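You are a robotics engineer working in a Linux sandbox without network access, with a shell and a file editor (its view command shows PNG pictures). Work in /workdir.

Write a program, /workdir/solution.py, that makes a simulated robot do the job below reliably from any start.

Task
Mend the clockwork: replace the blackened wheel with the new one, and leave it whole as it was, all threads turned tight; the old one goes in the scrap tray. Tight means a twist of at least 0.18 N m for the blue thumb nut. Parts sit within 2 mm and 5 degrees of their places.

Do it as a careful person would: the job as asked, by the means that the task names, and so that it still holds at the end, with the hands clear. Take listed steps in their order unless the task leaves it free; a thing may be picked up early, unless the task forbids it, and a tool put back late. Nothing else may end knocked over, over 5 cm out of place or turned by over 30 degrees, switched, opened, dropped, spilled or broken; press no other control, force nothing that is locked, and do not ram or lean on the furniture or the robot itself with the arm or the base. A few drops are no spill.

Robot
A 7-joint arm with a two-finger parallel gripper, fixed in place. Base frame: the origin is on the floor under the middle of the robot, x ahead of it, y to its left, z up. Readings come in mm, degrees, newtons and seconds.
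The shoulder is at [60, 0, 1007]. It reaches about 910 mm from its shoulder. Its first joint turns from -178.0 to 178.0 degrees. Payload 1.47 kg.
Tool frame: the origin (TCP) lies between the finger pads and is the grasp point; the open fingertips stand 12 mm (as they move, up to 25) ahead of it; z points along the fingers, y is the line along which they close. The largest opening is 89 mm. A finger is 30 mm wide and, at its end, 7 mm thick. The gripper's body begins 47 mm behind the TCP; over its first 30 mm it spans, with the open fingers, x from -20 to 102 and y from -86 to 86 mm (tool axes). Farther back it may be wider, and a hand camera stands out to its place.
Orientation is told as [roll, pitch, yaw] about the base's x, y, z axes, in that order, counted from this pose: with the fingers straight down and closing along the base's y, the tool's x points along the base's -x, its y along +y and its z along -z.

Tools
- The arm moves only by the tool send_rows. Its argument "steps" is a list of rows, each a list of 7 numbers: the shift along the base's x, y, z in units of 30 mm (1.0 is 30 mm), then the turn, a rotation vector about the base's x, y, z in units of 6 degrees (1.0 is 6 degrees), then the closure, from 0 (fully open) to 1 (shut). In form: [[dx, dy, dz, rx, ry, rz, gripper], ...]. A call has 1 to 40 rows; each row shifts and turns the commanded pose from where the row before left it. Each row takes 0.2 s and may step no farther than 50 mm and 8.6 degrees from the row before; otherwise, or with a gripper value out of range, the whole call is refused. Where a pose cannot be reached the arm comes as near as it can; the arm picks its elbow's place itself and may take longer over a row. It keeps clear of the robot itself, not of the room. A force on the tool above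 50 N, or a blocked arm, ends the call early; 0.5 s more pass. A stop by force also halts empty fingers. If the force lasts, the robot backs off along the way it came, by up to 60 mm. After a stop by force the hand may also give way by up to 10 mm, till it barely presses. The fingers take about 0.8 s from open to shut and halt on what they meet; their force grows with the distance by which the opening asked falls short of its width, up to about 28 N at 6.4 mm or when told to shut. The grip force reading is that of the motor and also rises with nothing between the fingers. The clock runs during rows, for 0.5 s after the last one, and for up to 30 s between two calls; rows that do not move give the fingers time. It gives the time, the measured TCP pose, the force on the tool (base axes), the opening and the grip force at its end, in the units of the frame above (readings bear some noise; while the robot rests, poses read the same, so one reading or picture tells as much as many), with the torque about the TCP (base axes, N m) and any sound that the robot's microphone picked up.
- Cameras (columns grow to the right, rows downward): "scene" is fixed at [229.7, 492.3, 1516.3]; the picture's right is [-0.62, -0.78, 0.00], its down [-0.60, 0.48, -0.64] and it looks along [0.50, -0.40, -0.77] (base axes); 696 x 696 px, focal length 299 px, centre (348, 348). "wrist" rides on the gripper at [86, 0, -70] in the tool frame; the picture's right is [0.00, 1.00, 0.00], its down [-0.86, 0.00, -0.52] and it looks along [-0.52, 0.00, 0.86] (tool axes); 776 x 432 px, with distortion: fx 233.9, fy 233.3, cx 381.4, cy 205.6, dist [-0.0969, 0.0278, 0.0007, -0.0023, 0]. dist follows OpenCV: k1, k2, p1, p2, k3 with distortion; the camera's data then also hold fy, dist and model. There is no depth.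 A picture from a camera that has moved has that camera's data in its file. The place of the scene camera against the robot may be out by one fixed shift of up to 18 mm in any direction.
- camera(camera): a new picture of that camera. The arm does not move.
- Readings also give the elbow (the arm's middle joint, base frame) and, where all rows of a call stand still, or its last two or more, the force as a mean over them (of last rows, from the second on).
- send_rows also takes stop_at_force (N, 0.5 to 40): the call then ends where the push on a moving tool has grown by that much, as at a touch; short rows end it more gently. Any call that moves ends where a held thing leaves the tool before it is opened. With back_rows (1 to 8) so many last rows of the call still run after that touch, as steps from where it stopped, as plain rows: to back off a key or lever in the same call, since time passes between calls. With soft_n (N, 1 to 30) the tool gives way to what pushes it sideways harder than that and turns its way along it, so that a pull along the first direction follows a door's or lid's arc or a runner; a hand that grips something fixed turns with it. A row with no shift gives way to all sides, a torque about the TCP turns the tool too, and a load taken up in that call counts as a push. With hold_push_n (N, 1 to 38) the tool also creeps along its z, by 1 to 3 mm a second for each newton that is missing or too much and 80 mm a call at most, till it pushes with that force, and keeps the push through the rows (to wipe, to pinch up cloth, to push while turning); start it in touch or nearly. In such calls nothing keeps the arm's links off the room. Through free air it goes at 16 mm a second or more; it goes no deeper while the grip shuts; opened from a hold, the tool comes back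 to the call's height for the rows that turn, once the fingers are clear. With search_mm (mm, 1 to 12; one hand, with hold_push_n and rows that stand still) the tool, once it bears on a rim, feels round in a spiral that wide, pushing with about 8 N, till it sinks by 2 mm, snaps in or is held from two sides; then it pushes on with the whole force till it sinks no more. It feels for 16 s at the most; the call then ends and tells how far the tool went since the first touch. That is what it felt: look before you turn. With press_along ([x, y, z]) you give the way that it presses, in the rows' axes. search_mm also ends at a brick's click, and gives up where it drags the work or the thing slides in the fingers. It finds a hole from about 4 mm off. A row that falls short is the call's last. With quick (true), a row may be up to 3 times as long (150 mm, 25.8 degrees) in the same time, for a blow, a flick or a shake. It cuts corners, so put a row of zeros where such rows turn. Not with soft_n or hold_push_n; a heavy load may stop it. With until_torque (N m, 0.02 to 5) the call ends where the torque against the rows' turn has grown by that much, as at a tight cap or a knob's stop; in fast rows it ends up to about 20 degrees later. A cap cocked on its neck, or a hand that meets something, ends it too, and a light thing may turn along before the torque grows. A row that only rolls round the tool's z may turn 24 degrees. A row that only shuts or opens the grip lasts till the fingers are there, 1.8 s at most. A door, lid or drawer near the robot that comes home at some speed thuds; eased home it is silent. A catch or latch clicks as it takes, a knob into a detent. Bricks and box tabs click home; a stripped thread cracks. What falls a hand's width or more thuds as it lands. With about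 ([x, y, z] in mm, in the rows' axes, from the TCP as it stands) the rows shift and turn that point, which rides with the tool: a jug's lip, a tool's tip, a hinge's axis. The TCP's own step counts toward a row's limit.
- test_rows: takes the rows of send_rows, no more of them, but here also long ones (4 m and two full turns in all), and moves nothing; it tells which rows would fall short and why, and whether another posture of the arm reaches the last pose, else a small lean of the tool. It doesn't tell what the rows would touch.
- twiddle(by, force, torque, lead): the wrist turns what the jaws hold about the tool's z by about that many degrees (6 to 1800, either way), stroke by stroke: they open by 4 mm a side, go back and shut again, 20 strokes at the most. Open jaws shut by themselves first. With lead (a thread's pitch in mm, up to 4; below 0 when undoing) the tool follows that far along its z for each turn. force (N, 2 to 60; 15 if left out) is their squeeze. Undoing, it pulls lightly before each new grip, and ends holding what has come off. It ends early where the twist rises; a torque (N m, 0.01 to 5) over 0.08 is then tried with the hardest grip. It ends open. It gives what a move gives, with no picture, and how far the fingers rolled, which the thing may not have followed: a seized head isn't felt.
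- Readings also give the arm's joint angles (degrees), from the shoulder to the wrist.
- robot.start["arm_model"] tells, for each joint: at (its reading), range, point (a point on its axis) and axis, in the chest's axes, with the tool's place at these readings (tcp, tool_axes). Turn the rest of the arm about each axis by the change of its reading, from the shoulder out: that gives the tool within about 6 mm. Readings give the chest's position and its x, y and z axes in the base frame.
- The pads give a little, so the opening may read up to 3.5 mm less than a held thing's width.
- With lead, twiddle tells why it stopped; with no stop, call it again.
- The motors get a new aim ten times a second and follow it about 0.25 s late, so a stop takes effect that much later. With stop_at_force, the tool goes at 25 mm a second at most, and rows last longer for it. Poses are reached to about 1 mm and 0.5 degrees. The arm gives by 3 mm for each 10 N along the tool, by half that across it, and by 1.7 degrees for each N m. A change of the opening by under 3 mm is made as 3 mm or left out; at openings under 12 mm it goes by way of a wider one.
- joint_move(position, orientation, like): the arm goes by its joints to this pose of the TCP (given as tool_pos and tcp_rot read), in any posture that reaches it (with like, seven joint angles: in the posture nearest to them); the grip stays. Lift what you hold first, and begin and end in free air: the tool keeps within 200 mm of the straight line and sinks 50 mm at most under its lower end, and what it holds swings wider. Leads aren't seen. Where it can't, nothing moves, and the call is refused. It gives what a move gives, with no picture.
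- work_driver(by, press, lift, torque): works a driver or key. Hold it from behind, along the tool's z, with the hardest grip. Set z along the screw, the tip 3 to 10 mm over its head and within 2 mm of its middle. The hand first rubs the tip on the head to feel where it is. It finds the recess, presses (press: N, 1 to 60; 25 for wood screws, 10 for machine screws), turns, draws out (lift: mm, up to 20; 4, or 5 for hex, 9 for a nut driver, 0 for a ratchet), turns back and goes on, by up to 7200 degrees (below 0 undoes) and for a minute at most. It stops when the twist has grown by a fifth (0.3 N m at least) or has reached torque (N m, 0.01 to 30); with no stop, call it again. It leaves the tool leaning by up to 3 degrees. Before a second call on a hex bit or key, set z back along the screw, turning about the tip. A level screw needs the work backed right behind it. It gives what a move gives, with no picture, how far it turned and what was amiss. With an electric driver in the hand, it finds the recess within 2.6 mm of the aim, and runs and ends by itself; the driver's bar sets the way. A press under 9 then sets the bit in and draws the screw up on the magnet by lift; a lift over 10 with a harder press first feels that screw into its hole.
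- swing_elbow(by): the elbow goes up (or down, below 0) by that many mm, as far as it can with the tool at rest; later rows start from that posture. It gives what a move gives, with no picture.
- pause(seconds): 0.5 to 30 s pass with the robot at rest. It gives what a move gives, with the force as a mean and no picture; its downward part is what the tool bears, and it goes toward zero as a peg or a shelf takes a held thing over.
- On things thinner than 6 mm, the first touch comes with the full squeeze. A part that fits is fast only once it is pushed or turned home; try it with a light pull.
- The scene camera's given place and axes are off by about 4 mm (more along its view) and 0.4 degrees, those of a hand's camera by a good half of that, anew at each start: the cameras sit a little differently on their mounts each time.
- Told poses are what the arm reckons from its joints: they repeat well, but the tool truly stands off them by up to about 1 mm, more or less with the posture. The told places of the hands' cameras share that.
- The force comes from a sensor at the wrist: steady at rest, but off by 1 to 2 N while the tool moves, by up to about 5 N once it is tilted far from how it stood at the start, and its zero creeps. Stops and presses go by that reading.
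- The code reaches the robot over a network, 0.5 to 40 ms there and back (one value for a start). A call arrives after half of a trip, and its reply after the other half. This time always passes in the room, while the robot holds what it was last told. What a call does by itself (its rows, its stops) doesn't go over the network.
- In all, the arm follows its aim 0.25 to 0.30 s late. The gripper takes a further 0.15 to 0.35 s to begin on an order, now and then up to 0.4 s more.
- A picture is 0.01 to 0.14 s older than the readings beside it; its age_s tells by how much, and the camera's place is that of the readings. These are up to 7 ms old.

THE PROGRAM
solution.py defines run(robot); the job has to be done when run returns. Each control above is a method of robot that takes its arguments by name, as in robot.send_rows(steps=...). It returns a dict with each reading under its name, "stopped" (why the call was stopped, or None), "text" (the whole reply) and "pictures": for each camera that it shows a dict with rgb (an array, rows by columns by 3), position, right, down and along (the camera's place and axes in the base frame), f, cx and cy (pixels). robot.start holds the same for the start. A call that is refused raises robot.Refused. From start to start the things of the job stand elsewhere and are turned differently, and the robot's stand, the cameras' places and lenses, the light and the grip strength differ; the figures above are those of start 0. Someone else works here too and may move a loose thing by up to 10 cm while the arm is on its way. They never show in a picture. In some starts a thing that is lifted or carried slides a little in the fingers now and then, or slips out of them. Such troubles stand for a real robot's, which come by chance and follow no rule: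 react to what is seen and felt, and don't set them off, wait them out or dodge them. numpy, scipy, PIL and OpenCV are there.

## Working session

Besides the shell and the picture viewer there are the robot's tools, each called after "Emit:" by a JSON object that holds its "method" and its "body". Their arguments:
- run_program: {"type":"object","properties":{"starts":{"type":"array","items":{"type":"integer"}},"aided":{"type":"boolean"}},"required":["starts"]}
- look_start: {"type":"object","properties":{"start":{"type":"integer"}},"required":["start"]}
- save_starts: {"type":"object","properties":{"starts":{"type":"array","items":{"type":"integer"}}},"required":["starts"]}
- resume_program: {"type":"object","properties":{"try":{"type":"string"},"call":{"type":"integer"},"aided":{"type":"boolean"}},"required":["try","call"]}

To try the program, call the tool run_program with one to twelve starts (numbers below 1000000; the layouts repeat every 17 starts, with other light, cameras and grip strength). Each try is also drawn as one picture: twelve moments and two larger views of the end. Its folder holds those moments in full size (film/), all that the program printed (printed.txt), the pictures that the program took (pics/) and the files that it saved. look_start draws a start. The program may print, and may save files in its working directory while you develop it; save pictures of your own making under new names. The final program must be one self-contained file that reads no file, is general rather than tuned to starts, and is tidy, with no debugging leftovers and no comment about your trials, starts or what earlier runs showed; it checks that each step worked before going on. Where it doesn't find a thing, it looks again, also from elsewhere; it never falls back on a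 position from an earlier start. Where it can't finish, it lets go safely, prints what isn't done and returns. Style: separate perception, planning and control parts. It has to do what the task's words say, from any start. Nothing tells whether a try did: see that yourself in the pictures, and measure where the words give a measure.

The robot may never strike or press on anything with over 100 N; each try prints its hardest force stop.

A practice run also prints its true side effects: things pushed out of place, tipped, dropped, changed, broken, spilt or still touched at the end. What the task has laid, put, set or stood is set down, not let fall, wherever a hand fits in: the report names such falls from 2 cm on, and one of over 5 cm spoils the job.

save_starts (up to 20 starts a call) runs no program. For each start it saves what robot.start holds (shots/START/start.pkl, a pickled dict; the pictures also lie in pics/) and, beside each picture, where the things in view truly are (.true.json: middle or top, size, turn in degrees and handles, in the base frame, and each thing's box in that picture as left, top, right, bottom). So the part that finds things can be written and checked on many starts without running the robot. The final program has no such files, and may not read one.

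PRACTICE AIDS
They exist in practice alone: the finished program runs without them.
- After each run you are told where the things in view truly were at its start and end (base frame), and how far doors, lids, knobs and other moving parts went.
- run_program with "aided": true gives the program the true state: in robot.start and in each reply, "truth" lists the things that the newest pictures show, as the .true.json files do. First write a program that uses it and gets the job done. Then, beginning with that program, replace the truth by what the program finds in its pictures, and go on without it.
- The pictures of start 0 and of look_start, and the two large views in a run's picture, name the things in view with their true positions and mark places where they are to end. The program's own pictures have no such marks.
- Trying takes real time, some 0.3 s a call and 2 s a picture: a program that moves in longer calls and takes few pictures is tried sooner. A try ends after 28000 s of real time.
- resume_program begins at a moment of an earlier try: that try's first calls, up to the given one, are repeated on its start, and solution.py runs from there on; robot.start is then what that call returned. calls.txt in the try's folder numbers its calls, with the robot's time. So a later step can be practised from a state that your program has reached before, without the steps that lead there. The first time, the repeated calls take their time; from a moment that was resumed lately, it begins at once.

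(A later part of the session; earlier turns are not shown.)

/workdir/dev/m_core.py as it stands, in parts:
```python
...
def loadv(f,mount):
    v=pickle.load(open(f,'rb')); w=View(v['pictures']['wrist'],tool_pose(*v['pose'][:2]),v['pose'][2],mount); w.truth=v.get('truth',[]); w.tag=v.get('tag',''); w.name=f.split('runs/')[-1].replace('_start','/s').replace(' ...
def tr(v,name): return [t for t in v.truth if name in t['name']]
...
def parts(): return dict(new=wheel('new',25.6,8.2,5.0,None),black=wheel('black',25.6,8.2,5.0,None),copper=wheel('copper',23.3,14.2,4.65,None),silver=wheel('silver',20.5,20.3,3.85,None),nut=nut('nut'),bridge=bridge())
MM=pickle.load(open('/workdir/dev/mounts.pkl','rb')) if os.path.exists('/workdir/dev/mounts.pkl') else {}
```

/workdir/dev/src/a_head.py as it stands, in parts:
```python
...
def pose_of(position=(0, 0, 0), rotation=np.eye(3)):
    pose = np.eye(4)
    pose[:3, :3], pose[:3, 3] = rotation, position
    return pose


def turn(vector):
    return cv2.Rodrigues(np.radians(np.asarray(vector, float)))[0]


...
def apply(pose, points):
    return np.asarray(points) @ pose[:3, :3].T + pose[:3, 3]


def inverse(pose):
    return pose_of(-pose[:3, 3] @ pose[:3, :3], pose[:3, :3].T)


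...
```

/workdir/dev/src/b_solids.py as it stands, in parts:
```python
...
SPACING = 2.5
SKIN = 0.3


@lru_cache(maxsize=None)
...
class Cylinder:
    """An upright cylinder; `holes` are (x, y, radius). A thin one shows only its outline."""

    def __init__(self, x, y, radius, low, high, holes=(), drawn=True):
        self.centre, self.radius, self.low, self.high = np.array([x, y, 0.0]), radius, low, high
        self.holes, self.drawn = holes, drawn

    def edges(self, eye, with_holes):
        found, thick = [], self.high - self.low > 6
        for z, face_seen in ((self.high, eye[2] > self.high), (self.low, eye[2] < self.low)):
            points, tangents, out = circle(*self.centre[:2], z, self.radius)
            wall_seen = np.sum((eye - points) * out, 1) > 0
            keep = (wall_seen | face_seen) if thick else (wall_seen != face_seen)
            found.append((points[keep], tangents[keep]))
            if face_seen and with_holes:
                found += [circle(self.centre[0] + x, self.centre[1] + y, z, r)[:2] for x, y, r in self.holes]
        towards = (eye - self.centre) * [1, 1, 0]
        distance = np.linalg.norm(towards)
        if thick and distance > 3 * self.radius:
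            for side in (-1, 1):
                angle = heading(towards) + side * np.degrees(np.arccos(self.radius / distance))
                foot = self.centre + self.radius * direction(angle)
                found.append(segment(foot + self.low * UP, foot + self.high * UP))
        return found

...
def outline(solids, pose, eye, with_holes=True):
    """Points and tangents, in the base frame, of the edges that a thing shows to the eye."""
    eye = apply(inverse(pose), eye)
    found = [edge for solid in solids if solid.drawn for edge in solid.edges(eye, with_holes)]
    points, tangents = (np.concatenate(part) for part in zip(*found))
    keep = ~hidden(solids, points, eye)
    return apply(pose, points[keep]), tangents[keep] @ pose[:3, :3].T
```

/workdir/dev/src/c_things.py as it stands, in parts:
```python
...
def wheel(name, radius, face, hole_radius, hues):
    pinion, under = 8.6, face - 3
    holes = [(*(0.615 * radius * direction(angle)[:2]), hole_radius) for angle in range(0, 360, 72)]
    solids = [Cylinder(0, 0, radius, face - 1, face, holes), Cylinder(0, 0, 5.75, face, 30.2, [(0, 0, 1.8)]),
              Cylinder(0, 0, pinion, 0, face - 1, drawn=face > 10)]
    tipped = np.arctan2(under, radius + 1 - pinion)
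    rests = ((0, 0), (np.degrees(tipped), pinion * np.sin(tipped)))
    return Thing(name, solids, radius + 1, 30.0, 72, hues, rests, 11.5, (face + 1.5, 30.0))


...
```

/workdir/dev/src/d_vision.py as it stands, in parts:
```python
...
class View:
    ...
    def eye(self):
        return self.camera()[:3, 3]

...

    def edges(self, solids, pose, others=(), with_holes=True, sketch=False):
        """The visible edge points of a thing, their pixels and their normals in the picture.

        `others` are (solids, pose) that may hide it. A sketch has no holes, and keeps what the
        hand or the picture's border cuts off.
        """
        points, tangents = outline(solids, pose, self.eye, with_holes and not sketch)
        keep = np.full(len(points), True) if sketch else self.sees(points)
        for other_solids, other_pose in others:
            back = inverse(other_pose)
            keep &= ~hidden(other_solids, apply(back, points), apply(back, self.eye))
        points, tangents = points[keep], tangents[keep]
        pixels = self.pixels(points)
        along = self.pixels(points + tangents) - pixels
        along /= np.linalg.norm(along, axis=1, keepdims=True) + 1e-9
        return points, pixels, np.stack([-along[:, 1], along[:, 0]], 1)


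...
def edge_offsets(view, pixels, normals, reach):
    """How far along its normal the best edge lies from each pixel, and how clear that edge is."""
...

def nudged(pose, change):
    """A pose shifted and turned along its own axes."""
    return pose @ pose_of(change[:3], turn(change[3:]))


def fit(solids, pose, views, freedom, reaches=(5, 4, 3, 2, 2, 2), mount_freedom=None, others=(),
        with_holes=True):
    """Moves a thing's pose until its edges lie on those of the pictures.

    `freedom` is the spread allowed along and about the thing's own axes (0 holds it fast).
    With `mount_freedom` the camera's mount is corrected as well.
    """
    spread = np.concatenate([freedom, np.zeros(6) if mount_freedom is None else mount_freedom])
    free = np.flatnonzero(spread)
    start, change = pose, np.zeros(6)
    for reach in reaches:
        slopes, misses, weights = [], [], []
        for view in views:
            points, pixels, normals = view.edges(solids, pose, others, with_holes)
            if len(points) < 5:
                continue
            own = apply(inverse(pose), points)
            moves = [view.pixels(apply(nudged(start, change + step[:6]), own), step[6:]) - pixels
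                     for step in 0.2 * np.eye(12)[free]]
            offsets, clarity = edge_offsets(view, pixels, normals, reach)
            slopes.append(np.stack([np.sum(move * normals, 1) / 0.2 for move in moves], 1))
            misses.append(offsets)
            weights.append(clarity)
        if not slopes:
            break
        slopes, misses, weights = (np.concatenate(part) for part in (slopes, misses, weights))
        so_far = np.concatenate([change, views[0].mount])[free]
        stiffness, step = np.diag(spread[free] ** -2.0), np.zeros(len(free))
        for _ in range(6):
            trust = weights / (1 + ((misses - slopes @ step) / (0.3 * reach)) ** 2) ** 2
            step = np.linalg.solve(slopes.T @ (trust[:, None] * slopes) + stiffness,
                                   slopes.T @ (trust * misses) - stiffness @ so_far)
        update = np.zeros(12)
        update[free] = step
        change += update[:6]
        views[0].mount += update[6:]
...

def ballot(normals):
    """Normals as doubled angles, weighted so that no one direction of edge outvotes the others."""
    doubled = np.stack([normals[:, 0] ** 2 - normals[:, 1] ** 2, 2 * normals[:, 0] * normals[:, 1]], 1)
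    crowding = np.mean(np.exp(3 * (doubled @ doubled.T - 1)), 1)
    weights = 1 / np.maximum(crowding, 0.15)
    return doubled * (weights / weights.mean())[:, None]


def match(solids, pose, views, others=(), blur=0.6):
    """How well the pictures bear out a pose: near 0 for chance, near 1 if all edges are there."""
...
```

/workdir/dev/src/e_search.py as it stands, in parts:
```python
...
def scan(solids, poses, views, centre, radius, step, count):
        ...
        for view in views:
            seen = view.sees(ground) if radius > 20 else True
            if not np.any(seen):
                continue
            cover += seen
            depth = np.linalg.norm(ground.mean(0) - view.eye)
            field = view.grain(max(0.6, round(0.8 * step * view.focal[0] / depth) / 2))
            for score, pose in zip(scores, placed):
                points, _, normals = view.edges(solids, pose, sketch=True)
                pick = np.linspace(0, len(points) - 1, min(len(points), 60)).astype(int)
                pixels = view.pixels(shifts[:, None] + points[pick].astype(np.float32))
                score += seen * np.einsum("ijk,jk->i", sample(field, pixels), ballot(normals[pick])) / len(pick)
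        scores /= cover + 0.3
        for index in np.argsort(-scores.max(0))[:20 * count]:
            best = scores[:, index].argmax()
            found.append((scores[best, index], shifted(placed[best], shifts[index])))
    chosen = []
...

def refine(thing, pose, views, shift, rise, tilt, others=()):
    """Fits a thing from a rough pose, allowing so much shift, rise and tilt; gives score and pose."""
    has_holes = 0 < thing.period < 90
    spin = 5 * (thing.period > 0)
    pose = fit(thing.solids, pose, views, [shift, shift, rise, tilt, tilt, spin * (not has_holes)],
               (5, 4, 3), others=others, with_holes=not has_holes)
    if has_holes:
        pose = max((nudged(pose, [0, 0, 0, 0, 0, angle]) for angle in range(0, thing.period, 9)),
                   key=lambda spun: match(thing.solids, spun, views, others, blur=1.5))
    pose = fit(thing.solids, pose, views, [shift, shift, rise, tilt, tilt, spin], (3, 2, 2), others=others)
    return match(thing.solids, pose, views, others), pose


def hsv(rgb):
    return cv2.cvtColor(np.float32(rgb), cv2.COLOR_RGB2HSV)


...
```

View /workdir/dev/m0.png

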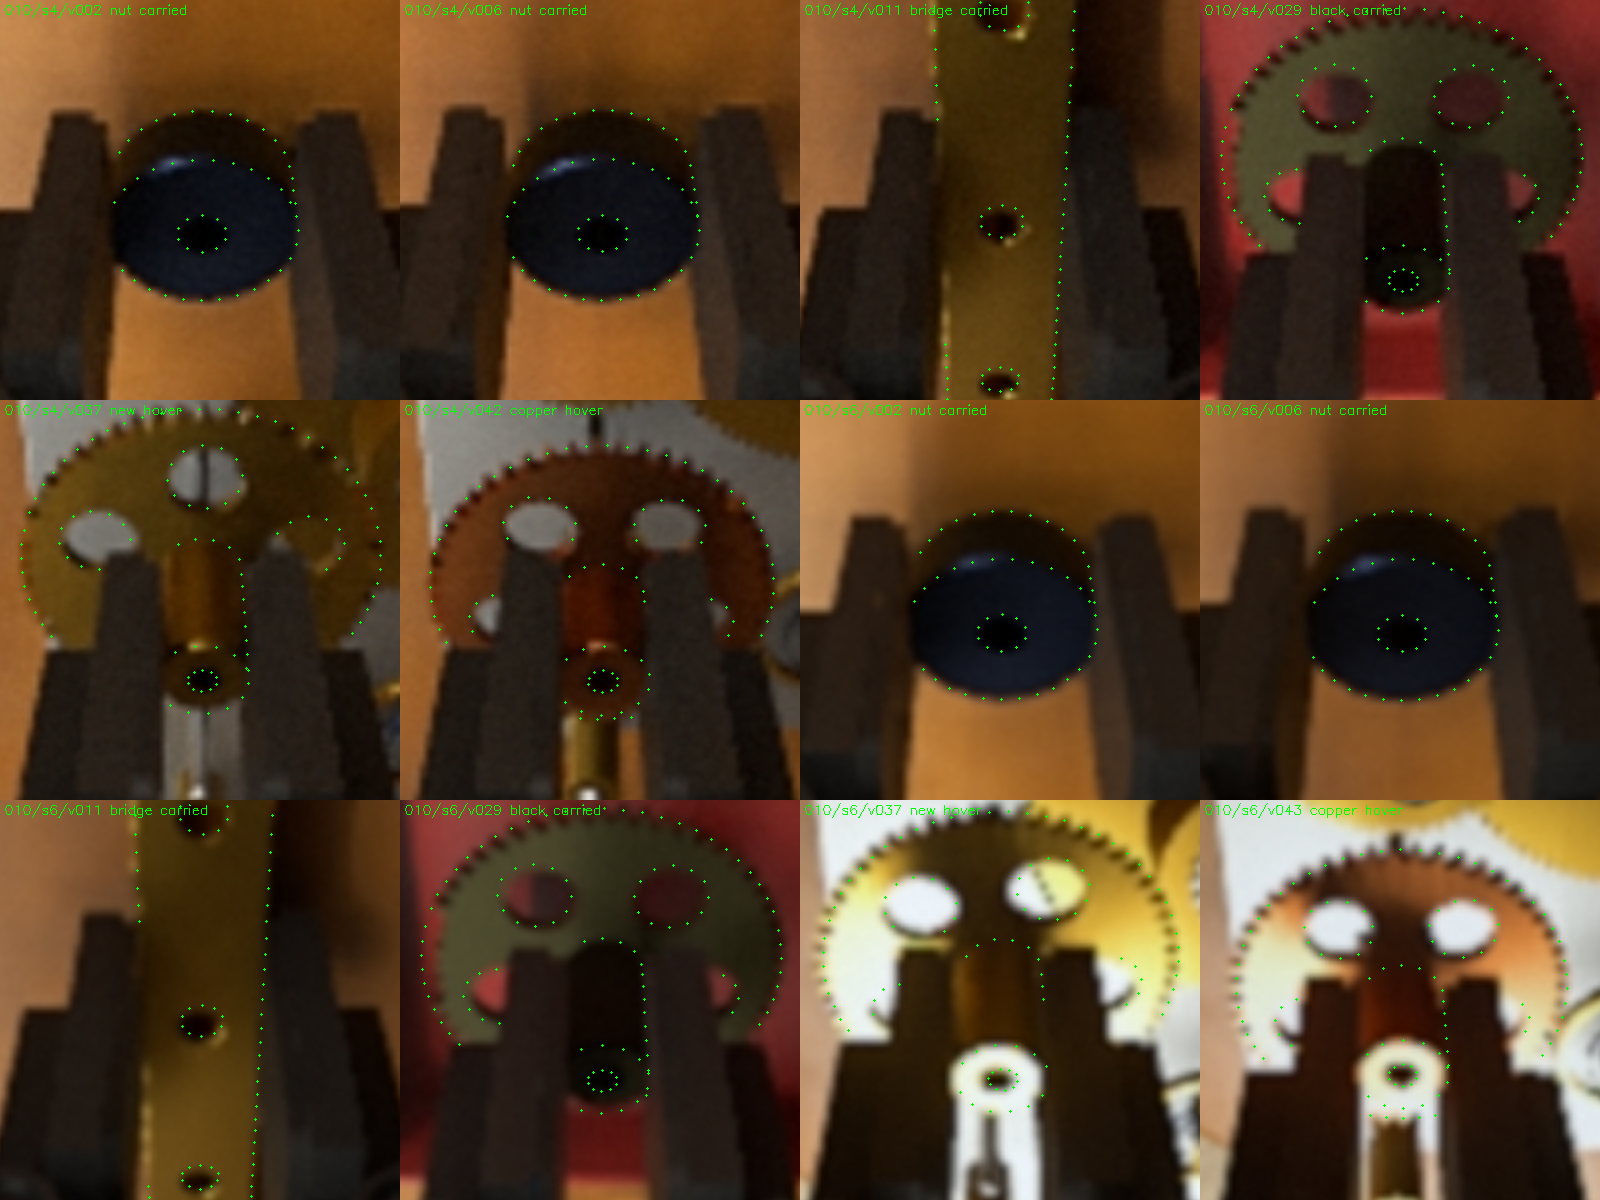

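```bash
cd /workdir; python - <<'E'
p='/workdir/dev/src/d_vision.py'; s=open(p).read()
a=s.index('def nudged('); b=s.index('def ballot(')
s=s[:a]+'''def nudged(pose, change):
    """A pose shifted and turned along its own axes."""
    return pose @ pose_of(change[:3], turn(change[3:]))


def fit(solids, pose, views, freedom, reaches, frame=None, others=(), detail=ALL, mount_freedom=(0,) * 6):
    """Moves a thing's pose until its edges lie on those of the pictures.

    `freedom` is the spread allowed along and about the axes of `frame`, by default the thing's own;
    0 holds it fast. With `mount_freedom` the camera's mount is corrected as well.
    """
    spread = np.concatenate([freedom, mount_freedom])
    free = np.flatnonzero(spread)
    frame = pose if frame is None else frame
    within, change = inverse(frame) @ pose, np.zeros(6)
    for reach in reaches:
        slopes, misses, weights = [], [], []
        for view in views:
            points, pixels, normals = view.edges(solids, pose, others, detail)
            if len(points) < 5:
                continue
            local = apply(inverse(nudged(frame, change)), points)
            moves = [view.pixels(apply(nudged(frame, change + step[:6]), local), step[6:]) - pixels
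                     for step in 0.2 * np.eye(12)[free]]
            offsets, clarity = edge_offsets(view, pixels, normals, reach)
            slopes.append(np.stack([np.sum(move * normals, 1) / 0.2 for move in moves], 1))
            misses.append(offsets)
            weights.append(clarity)
        if not slopes:
            break
        slopes, misses, weights = (np.concatenate(part) for part in (slopes, misses, weights))
        so_far = np.concatenate([change, views[0].mount])[free]
        stiffness, step = np.diag(spread[free] ** -2.0), np.zeros(len(free))
        for _ in range(6):
            trust = weights / (1 + ((misses - slopes @ step) / (0.3 * reach)) ** 2) ** 2
            step = np.linalg.solve(slopes.T @ (trust[:, None] * slopes) + stiffness,
                                   slopes.T @ (trust * misses) - stiffness @ so_far)
        update = np.zeros(12)
        update[free] = step
        change += update[:6]
        views[0].mount += update[6:]
        pose = nudged(frame, change) @ within
    return pose


'''+s[b:]
s=s.replace('''    def edges(self, solids, pose, others=(), with_holes=True, sketch=False):''','''    def edges(self, solids, pose, others=(), detail=ALL, whole=False):''')
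s=s.replace('''        `others` are (solids, pose) that may hide it. A sketch has no holes, and keeps what the
        hand or the picture's border cuts off.
''','''        `others` are (solids, pose) that may hide it; `whole` keeps what the hand or the border cuts off.
''').replace("with_holes and not sketch)","detail)").replace("if sketch else","if whole else")
open(p,'w').write(s)
p='/workdir/dev/src/e_search.py'; s=open(p).read()
s=s.replace("pose, sketch=True)","pose, detail=OUTLINE, whole=True)")
a=s.index('def refine('); b=s.index('def hsv(')
s=s[:a]+'''def refine(thing, pose, views, freedom, frame=None, others=()):
    """Fits a thing from a rough pose and gives the score and the pose.

    `freedom` is the spread along x, y and z and about x and y of `frame`, by default the thing's middle.
    """
    is_wheel, spin = 0 < thing.period < 90, 5 * (thing.period > 0)
    frame = nudged(pose, [0, 0, thing.height / 2, 0, 0, 0]) if frame is None else frame
    if is_wheel:
        rough = fit(thing.solids, pose, views, [*freedom, 0], (5, 4, 3), frame, others, OUTLINE)
        pose = max((nudged(rough, [0, 0, 0, 0, 0, angle]) for angle in range(0, thing.period, 8)),
                   key=lambda spun: match(thing.solids, spun, views, others, blur=1.5))
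        frame = rough @ inverse(start := None) if False else frame
    else:
        pose = fit(thing.solids, pose, views, [*freedom, spin], (5, 4, 3), frame, others)
    pose = fit(thing.solids, pose, views, [*freedom, spin], (3, 2, 2), frame, others)
    return match(thing.solids, pose, views, others), pose


'''+s[b:]
s=s.replace("        frame = rough @ inverse(start := None) if False else frame\n","")
open(p,'w').write(s)
p='/workdir/dev/src/b_solids.py'; s=open(p).read()
s=s.replace("SKIN = 0.3\n",'SKIN = 0.3\nALL, OUTLINE, SHARP = "all edges", "all but the holes", "all but toothed rims"\n')
s=s.replace("def edges(self, eye, with_holes)","def edges(self, eye, detail)").replace("face_seen and with_holes","face_seen and detail != OUTLINE").replace("with_holes=True","detail=ALL").replace("solid.edges(eye, with_holes)","solid.edges(eye, detail)")
s=s.replace('''holes=(), drawn=True):
        self.centre, self.radius, self.low, self.high = np.array([x, y, 0.0]), radius, low, high
        self.holes, self.drawn = holes, drawn''','''holes=(), drawn=True, toothed=False):
        self.centre, self.radius, self.low, self.high = np.array([x, y, 0.0]), radius, low, high
        self.holes, self.drawn, self.toothed = holes, drawn, toothed''')
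s=s.replace('''            keep = (wall_seen | face_seen) if thick else (wall_seen != face_seen)
            found.append((points[keep]''','''            keep = (wall_seen | face_seen) if thick else (wall_seen != face_seen)
            keep &= not (self.toothed and detail == SHARP)
            found.append((points[keep]''')
open(p,'w').write(s)
p='/workdir/dev/src/c_things.py'; s=open(p).read()
s=s.replace("solids = [Cylinder(0, 0, radius, face - 1, face, holes), Cylinder(0, 0, 5.75, face, 30.2, [(0, 0, 1.8)]),\n              Cylinder(0, 0, pinion, 0, face - 1, drawn=face > 10)]","solids = [Cylinder(0, 0, radius, face - 1, face, holes, toothed=True),\n              Cylinder(0, 0, 5.75, face, 30.2, [(0, 0, 1.8)]),\n              Cylinder(0, 0, pinion, 0, face - 1, drawn=face > 10, toothed=True)]")
open(p,'w').write(s)
E
cat > dev/t12.py <<'E'
exec(open('/workdir/dev/m_core.py').read())
P=parts(); ims=[]
names={'silver':'silver','copper':'copper','black':'blackened','new':'new wheel'}
E=[]
for s in (0,4,6,8):
  for f in sorted(glob.glob(f'/workdir/runs/010_start{s}/v*.pkl')):
    v=loadv(f,MM[f'010_{s}']); w=v.tag.split()
    if len(w)<2 or w[1] not in('hover','carried','lifted') or v.opening<8 or w[0] not in names: continue
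    th=P[w[0]]; t=min(tr(v,names[w[0]]),key=lambda t:np.linalg.norm(np.array(t['centre'])-v.tool[:3,3]))
    nom=v.tool@pose_of((0,0,46),FINGERS_DOWN); fr=nudged(nom,[0,0,20,0,0,0])
    sc,p=max([refine(th,nudged(nom,[0,0,-d,0,0,0]),[v],[.3,2,3,0,0],fr) for d in (-3,0,3,6)],key=lambda r:r[0])
    out=[p]
    for sx in (0.7,3):
        out.append(fit(th.solids,p,[v],[sx,2,3,0,0,5],(2,2,1.5,1.5),fr,detail=SHARP))
    true=apply(inverse(v.tool),np.array(t['centre'])+[-.8,-.3,-15])
    H=[apply(inverse(v.tool),q[:3,3]) for q in out]; E.append([h-true for h in H])
    if w[1]!='lifted': print(v.name,v.tag.ljust(15),round(sc,2),*[h.round(1) for h in H],'true',true.round(1))
E=np.array(E); print(E.mean(0).round(2),E.std(0).round(2))
E
python dev/t12.py
```

```text
010/s0/v019 silver carried  0.38 [ 0.1 -0.7 46.2] [ 0.1 -1.1 46.3] [-0.3 -1.2 46.7] true [ 0.8 -1.1 45.5]
010/s0/v024 copper carried  0.37 [ 0.2 -0.6 45.4] [ 0.2 -1.1 45.2] [ 0.7 -1.  44.6] true [ 0.2 -0.7 45.1]
010/s0/v029 black carried   0.46 [ 0.1 -0.4 44.9] [ 0.  -1.  44.8] [-0. -1. 45.] true [-0.4 -1.  45.2]
010/s0/v037 new hover       0.41 [ 0.1 -0.7 46.2] [ 0.4 -1.2 45.9] [ 0.9 -1.2 45.2] true [ 0.2 -1.  45.8]
010/s0/v042 copper hover    0.4 [ 0.  -0.9 45.9] [ 0.1 -1.3 45.5] [ 0.5 -1.4 45.2] true [ 1.2 -0.9 44.8]
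010/s4/v019 silver carried  0.41 [ 0.1 -0.7 47.2] [ 0.1 -0.6 47.3] [ 0.1 -0.6 47.3] true [ 1.8  0.4 46.7]
010/s4/v024 copper carried  0.34 [-0.2 -0.6 45.4] [-0.2 -0.8 45.4] [-0.  -0.8 45.2] true [ 0.8 -0.3 45.3]
010/s4/v029 black carried   0.47 [-0.2 -0.8 46.7] [ 0.  -0.8 46.7] [ 0.6 -0.9 46. ] true [ 1.4 -0.5 45.2]
010/s4/v037 new hover       0.3 [ 0.1 -0.4 46.7] [ 0.3 -0.5 46.6] [ 1.2 -0.6 45.8] true [ 0.9 -0.2 45.5]
010/s4/v042 copper hover    0.41 [ 0.1  0.1 46.5] [ 0.2 -0.1 46.6] [ 0.6 -0.1 46.1] true [-0.4  0.  45.8]
010/s6/v019 silver carried  0.45 [-0.1 -1.1 46.6] [-0.1 -1.1 46.6] [-0.1 -1.1 46.6] true [ 0.1 -1.2 45.3]
010/s6/v024 copper carried  0.35 [ 0.  -1.1 49.2] [ 0.1 -1.4 49.1] [ 0.5 -1.4 48.7] true [-0.2 -1.2 47.9]
010/s6/v029 black carried   0.5 [ 0.1 -0.2 45.7] [-0.  -1.1 45.6] [-0.3 -1.1 46. ] true [ 0.2 -1.1 45.7]
010/s6/v037 new hover       0.43 [ 0.2  0.1 43.6] [ 0.1 -0.9 43.4] [-0.2 -0.9 43.6] true [-1.3 -0.9 44.7]
010/s6/v043 copper hover    0.44 [ 0.  -1.1 50.6] [ 0.1 -1.  50.7] [ 0.9 -1.1 49.7] true [ 0.2 -0.8 50.6]
010/s8/v019 silver carried  0.41 [-0.2 -0.2 47.4] [-0.2 -0.2 47.5] [-0.2 -0.2 47.5] true [ 0.3 -0.6 46.8]
010/s8/v024 copper carried  0.38 [-0.1 -0.2 47.2] [-0.  -0.4 47.1] [ 0.3 -0.4 46.7] true [ 0.2 -0.8 46.2]
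010/s8/v029 black carried   0.46 [ 0.  -0.  45.8] [ 0.2 -0.3 45.9] [ 0.6 -0.2 45.3] true [ 0.4 -0.1 44.6]
010/s8/v037 new hover       0.32 [-0.1 -0.1 46.9] [ 0.1 -0.3 46.9] [ 1.2 -0.4 45.8] true [ 0.7 -0.  45.9]
010/s8/v042 copper hover    0.32 [ 0.1 -0.1 48.2] [ 0.2 -0.1 47.9] [ 1.4  0.1 46.7] true [ 1.4  0.  46.1]
010/s8/v047 silver hover    0.32 [ 0.1  0.2 48. ] [ 0.   0.1 48.1] [-0.6  0.  48.6] true [ 0.3 -0.3 46.9]
[[-0.36  0.22  0.73]
 [-0.31 -0.05  0.69]
 [-0.02 -0.05  0.36]] [[0.7  0.61 0.84]
 [0.68 0.52 0.81]
 [0.72 0.52 0.79]]
```

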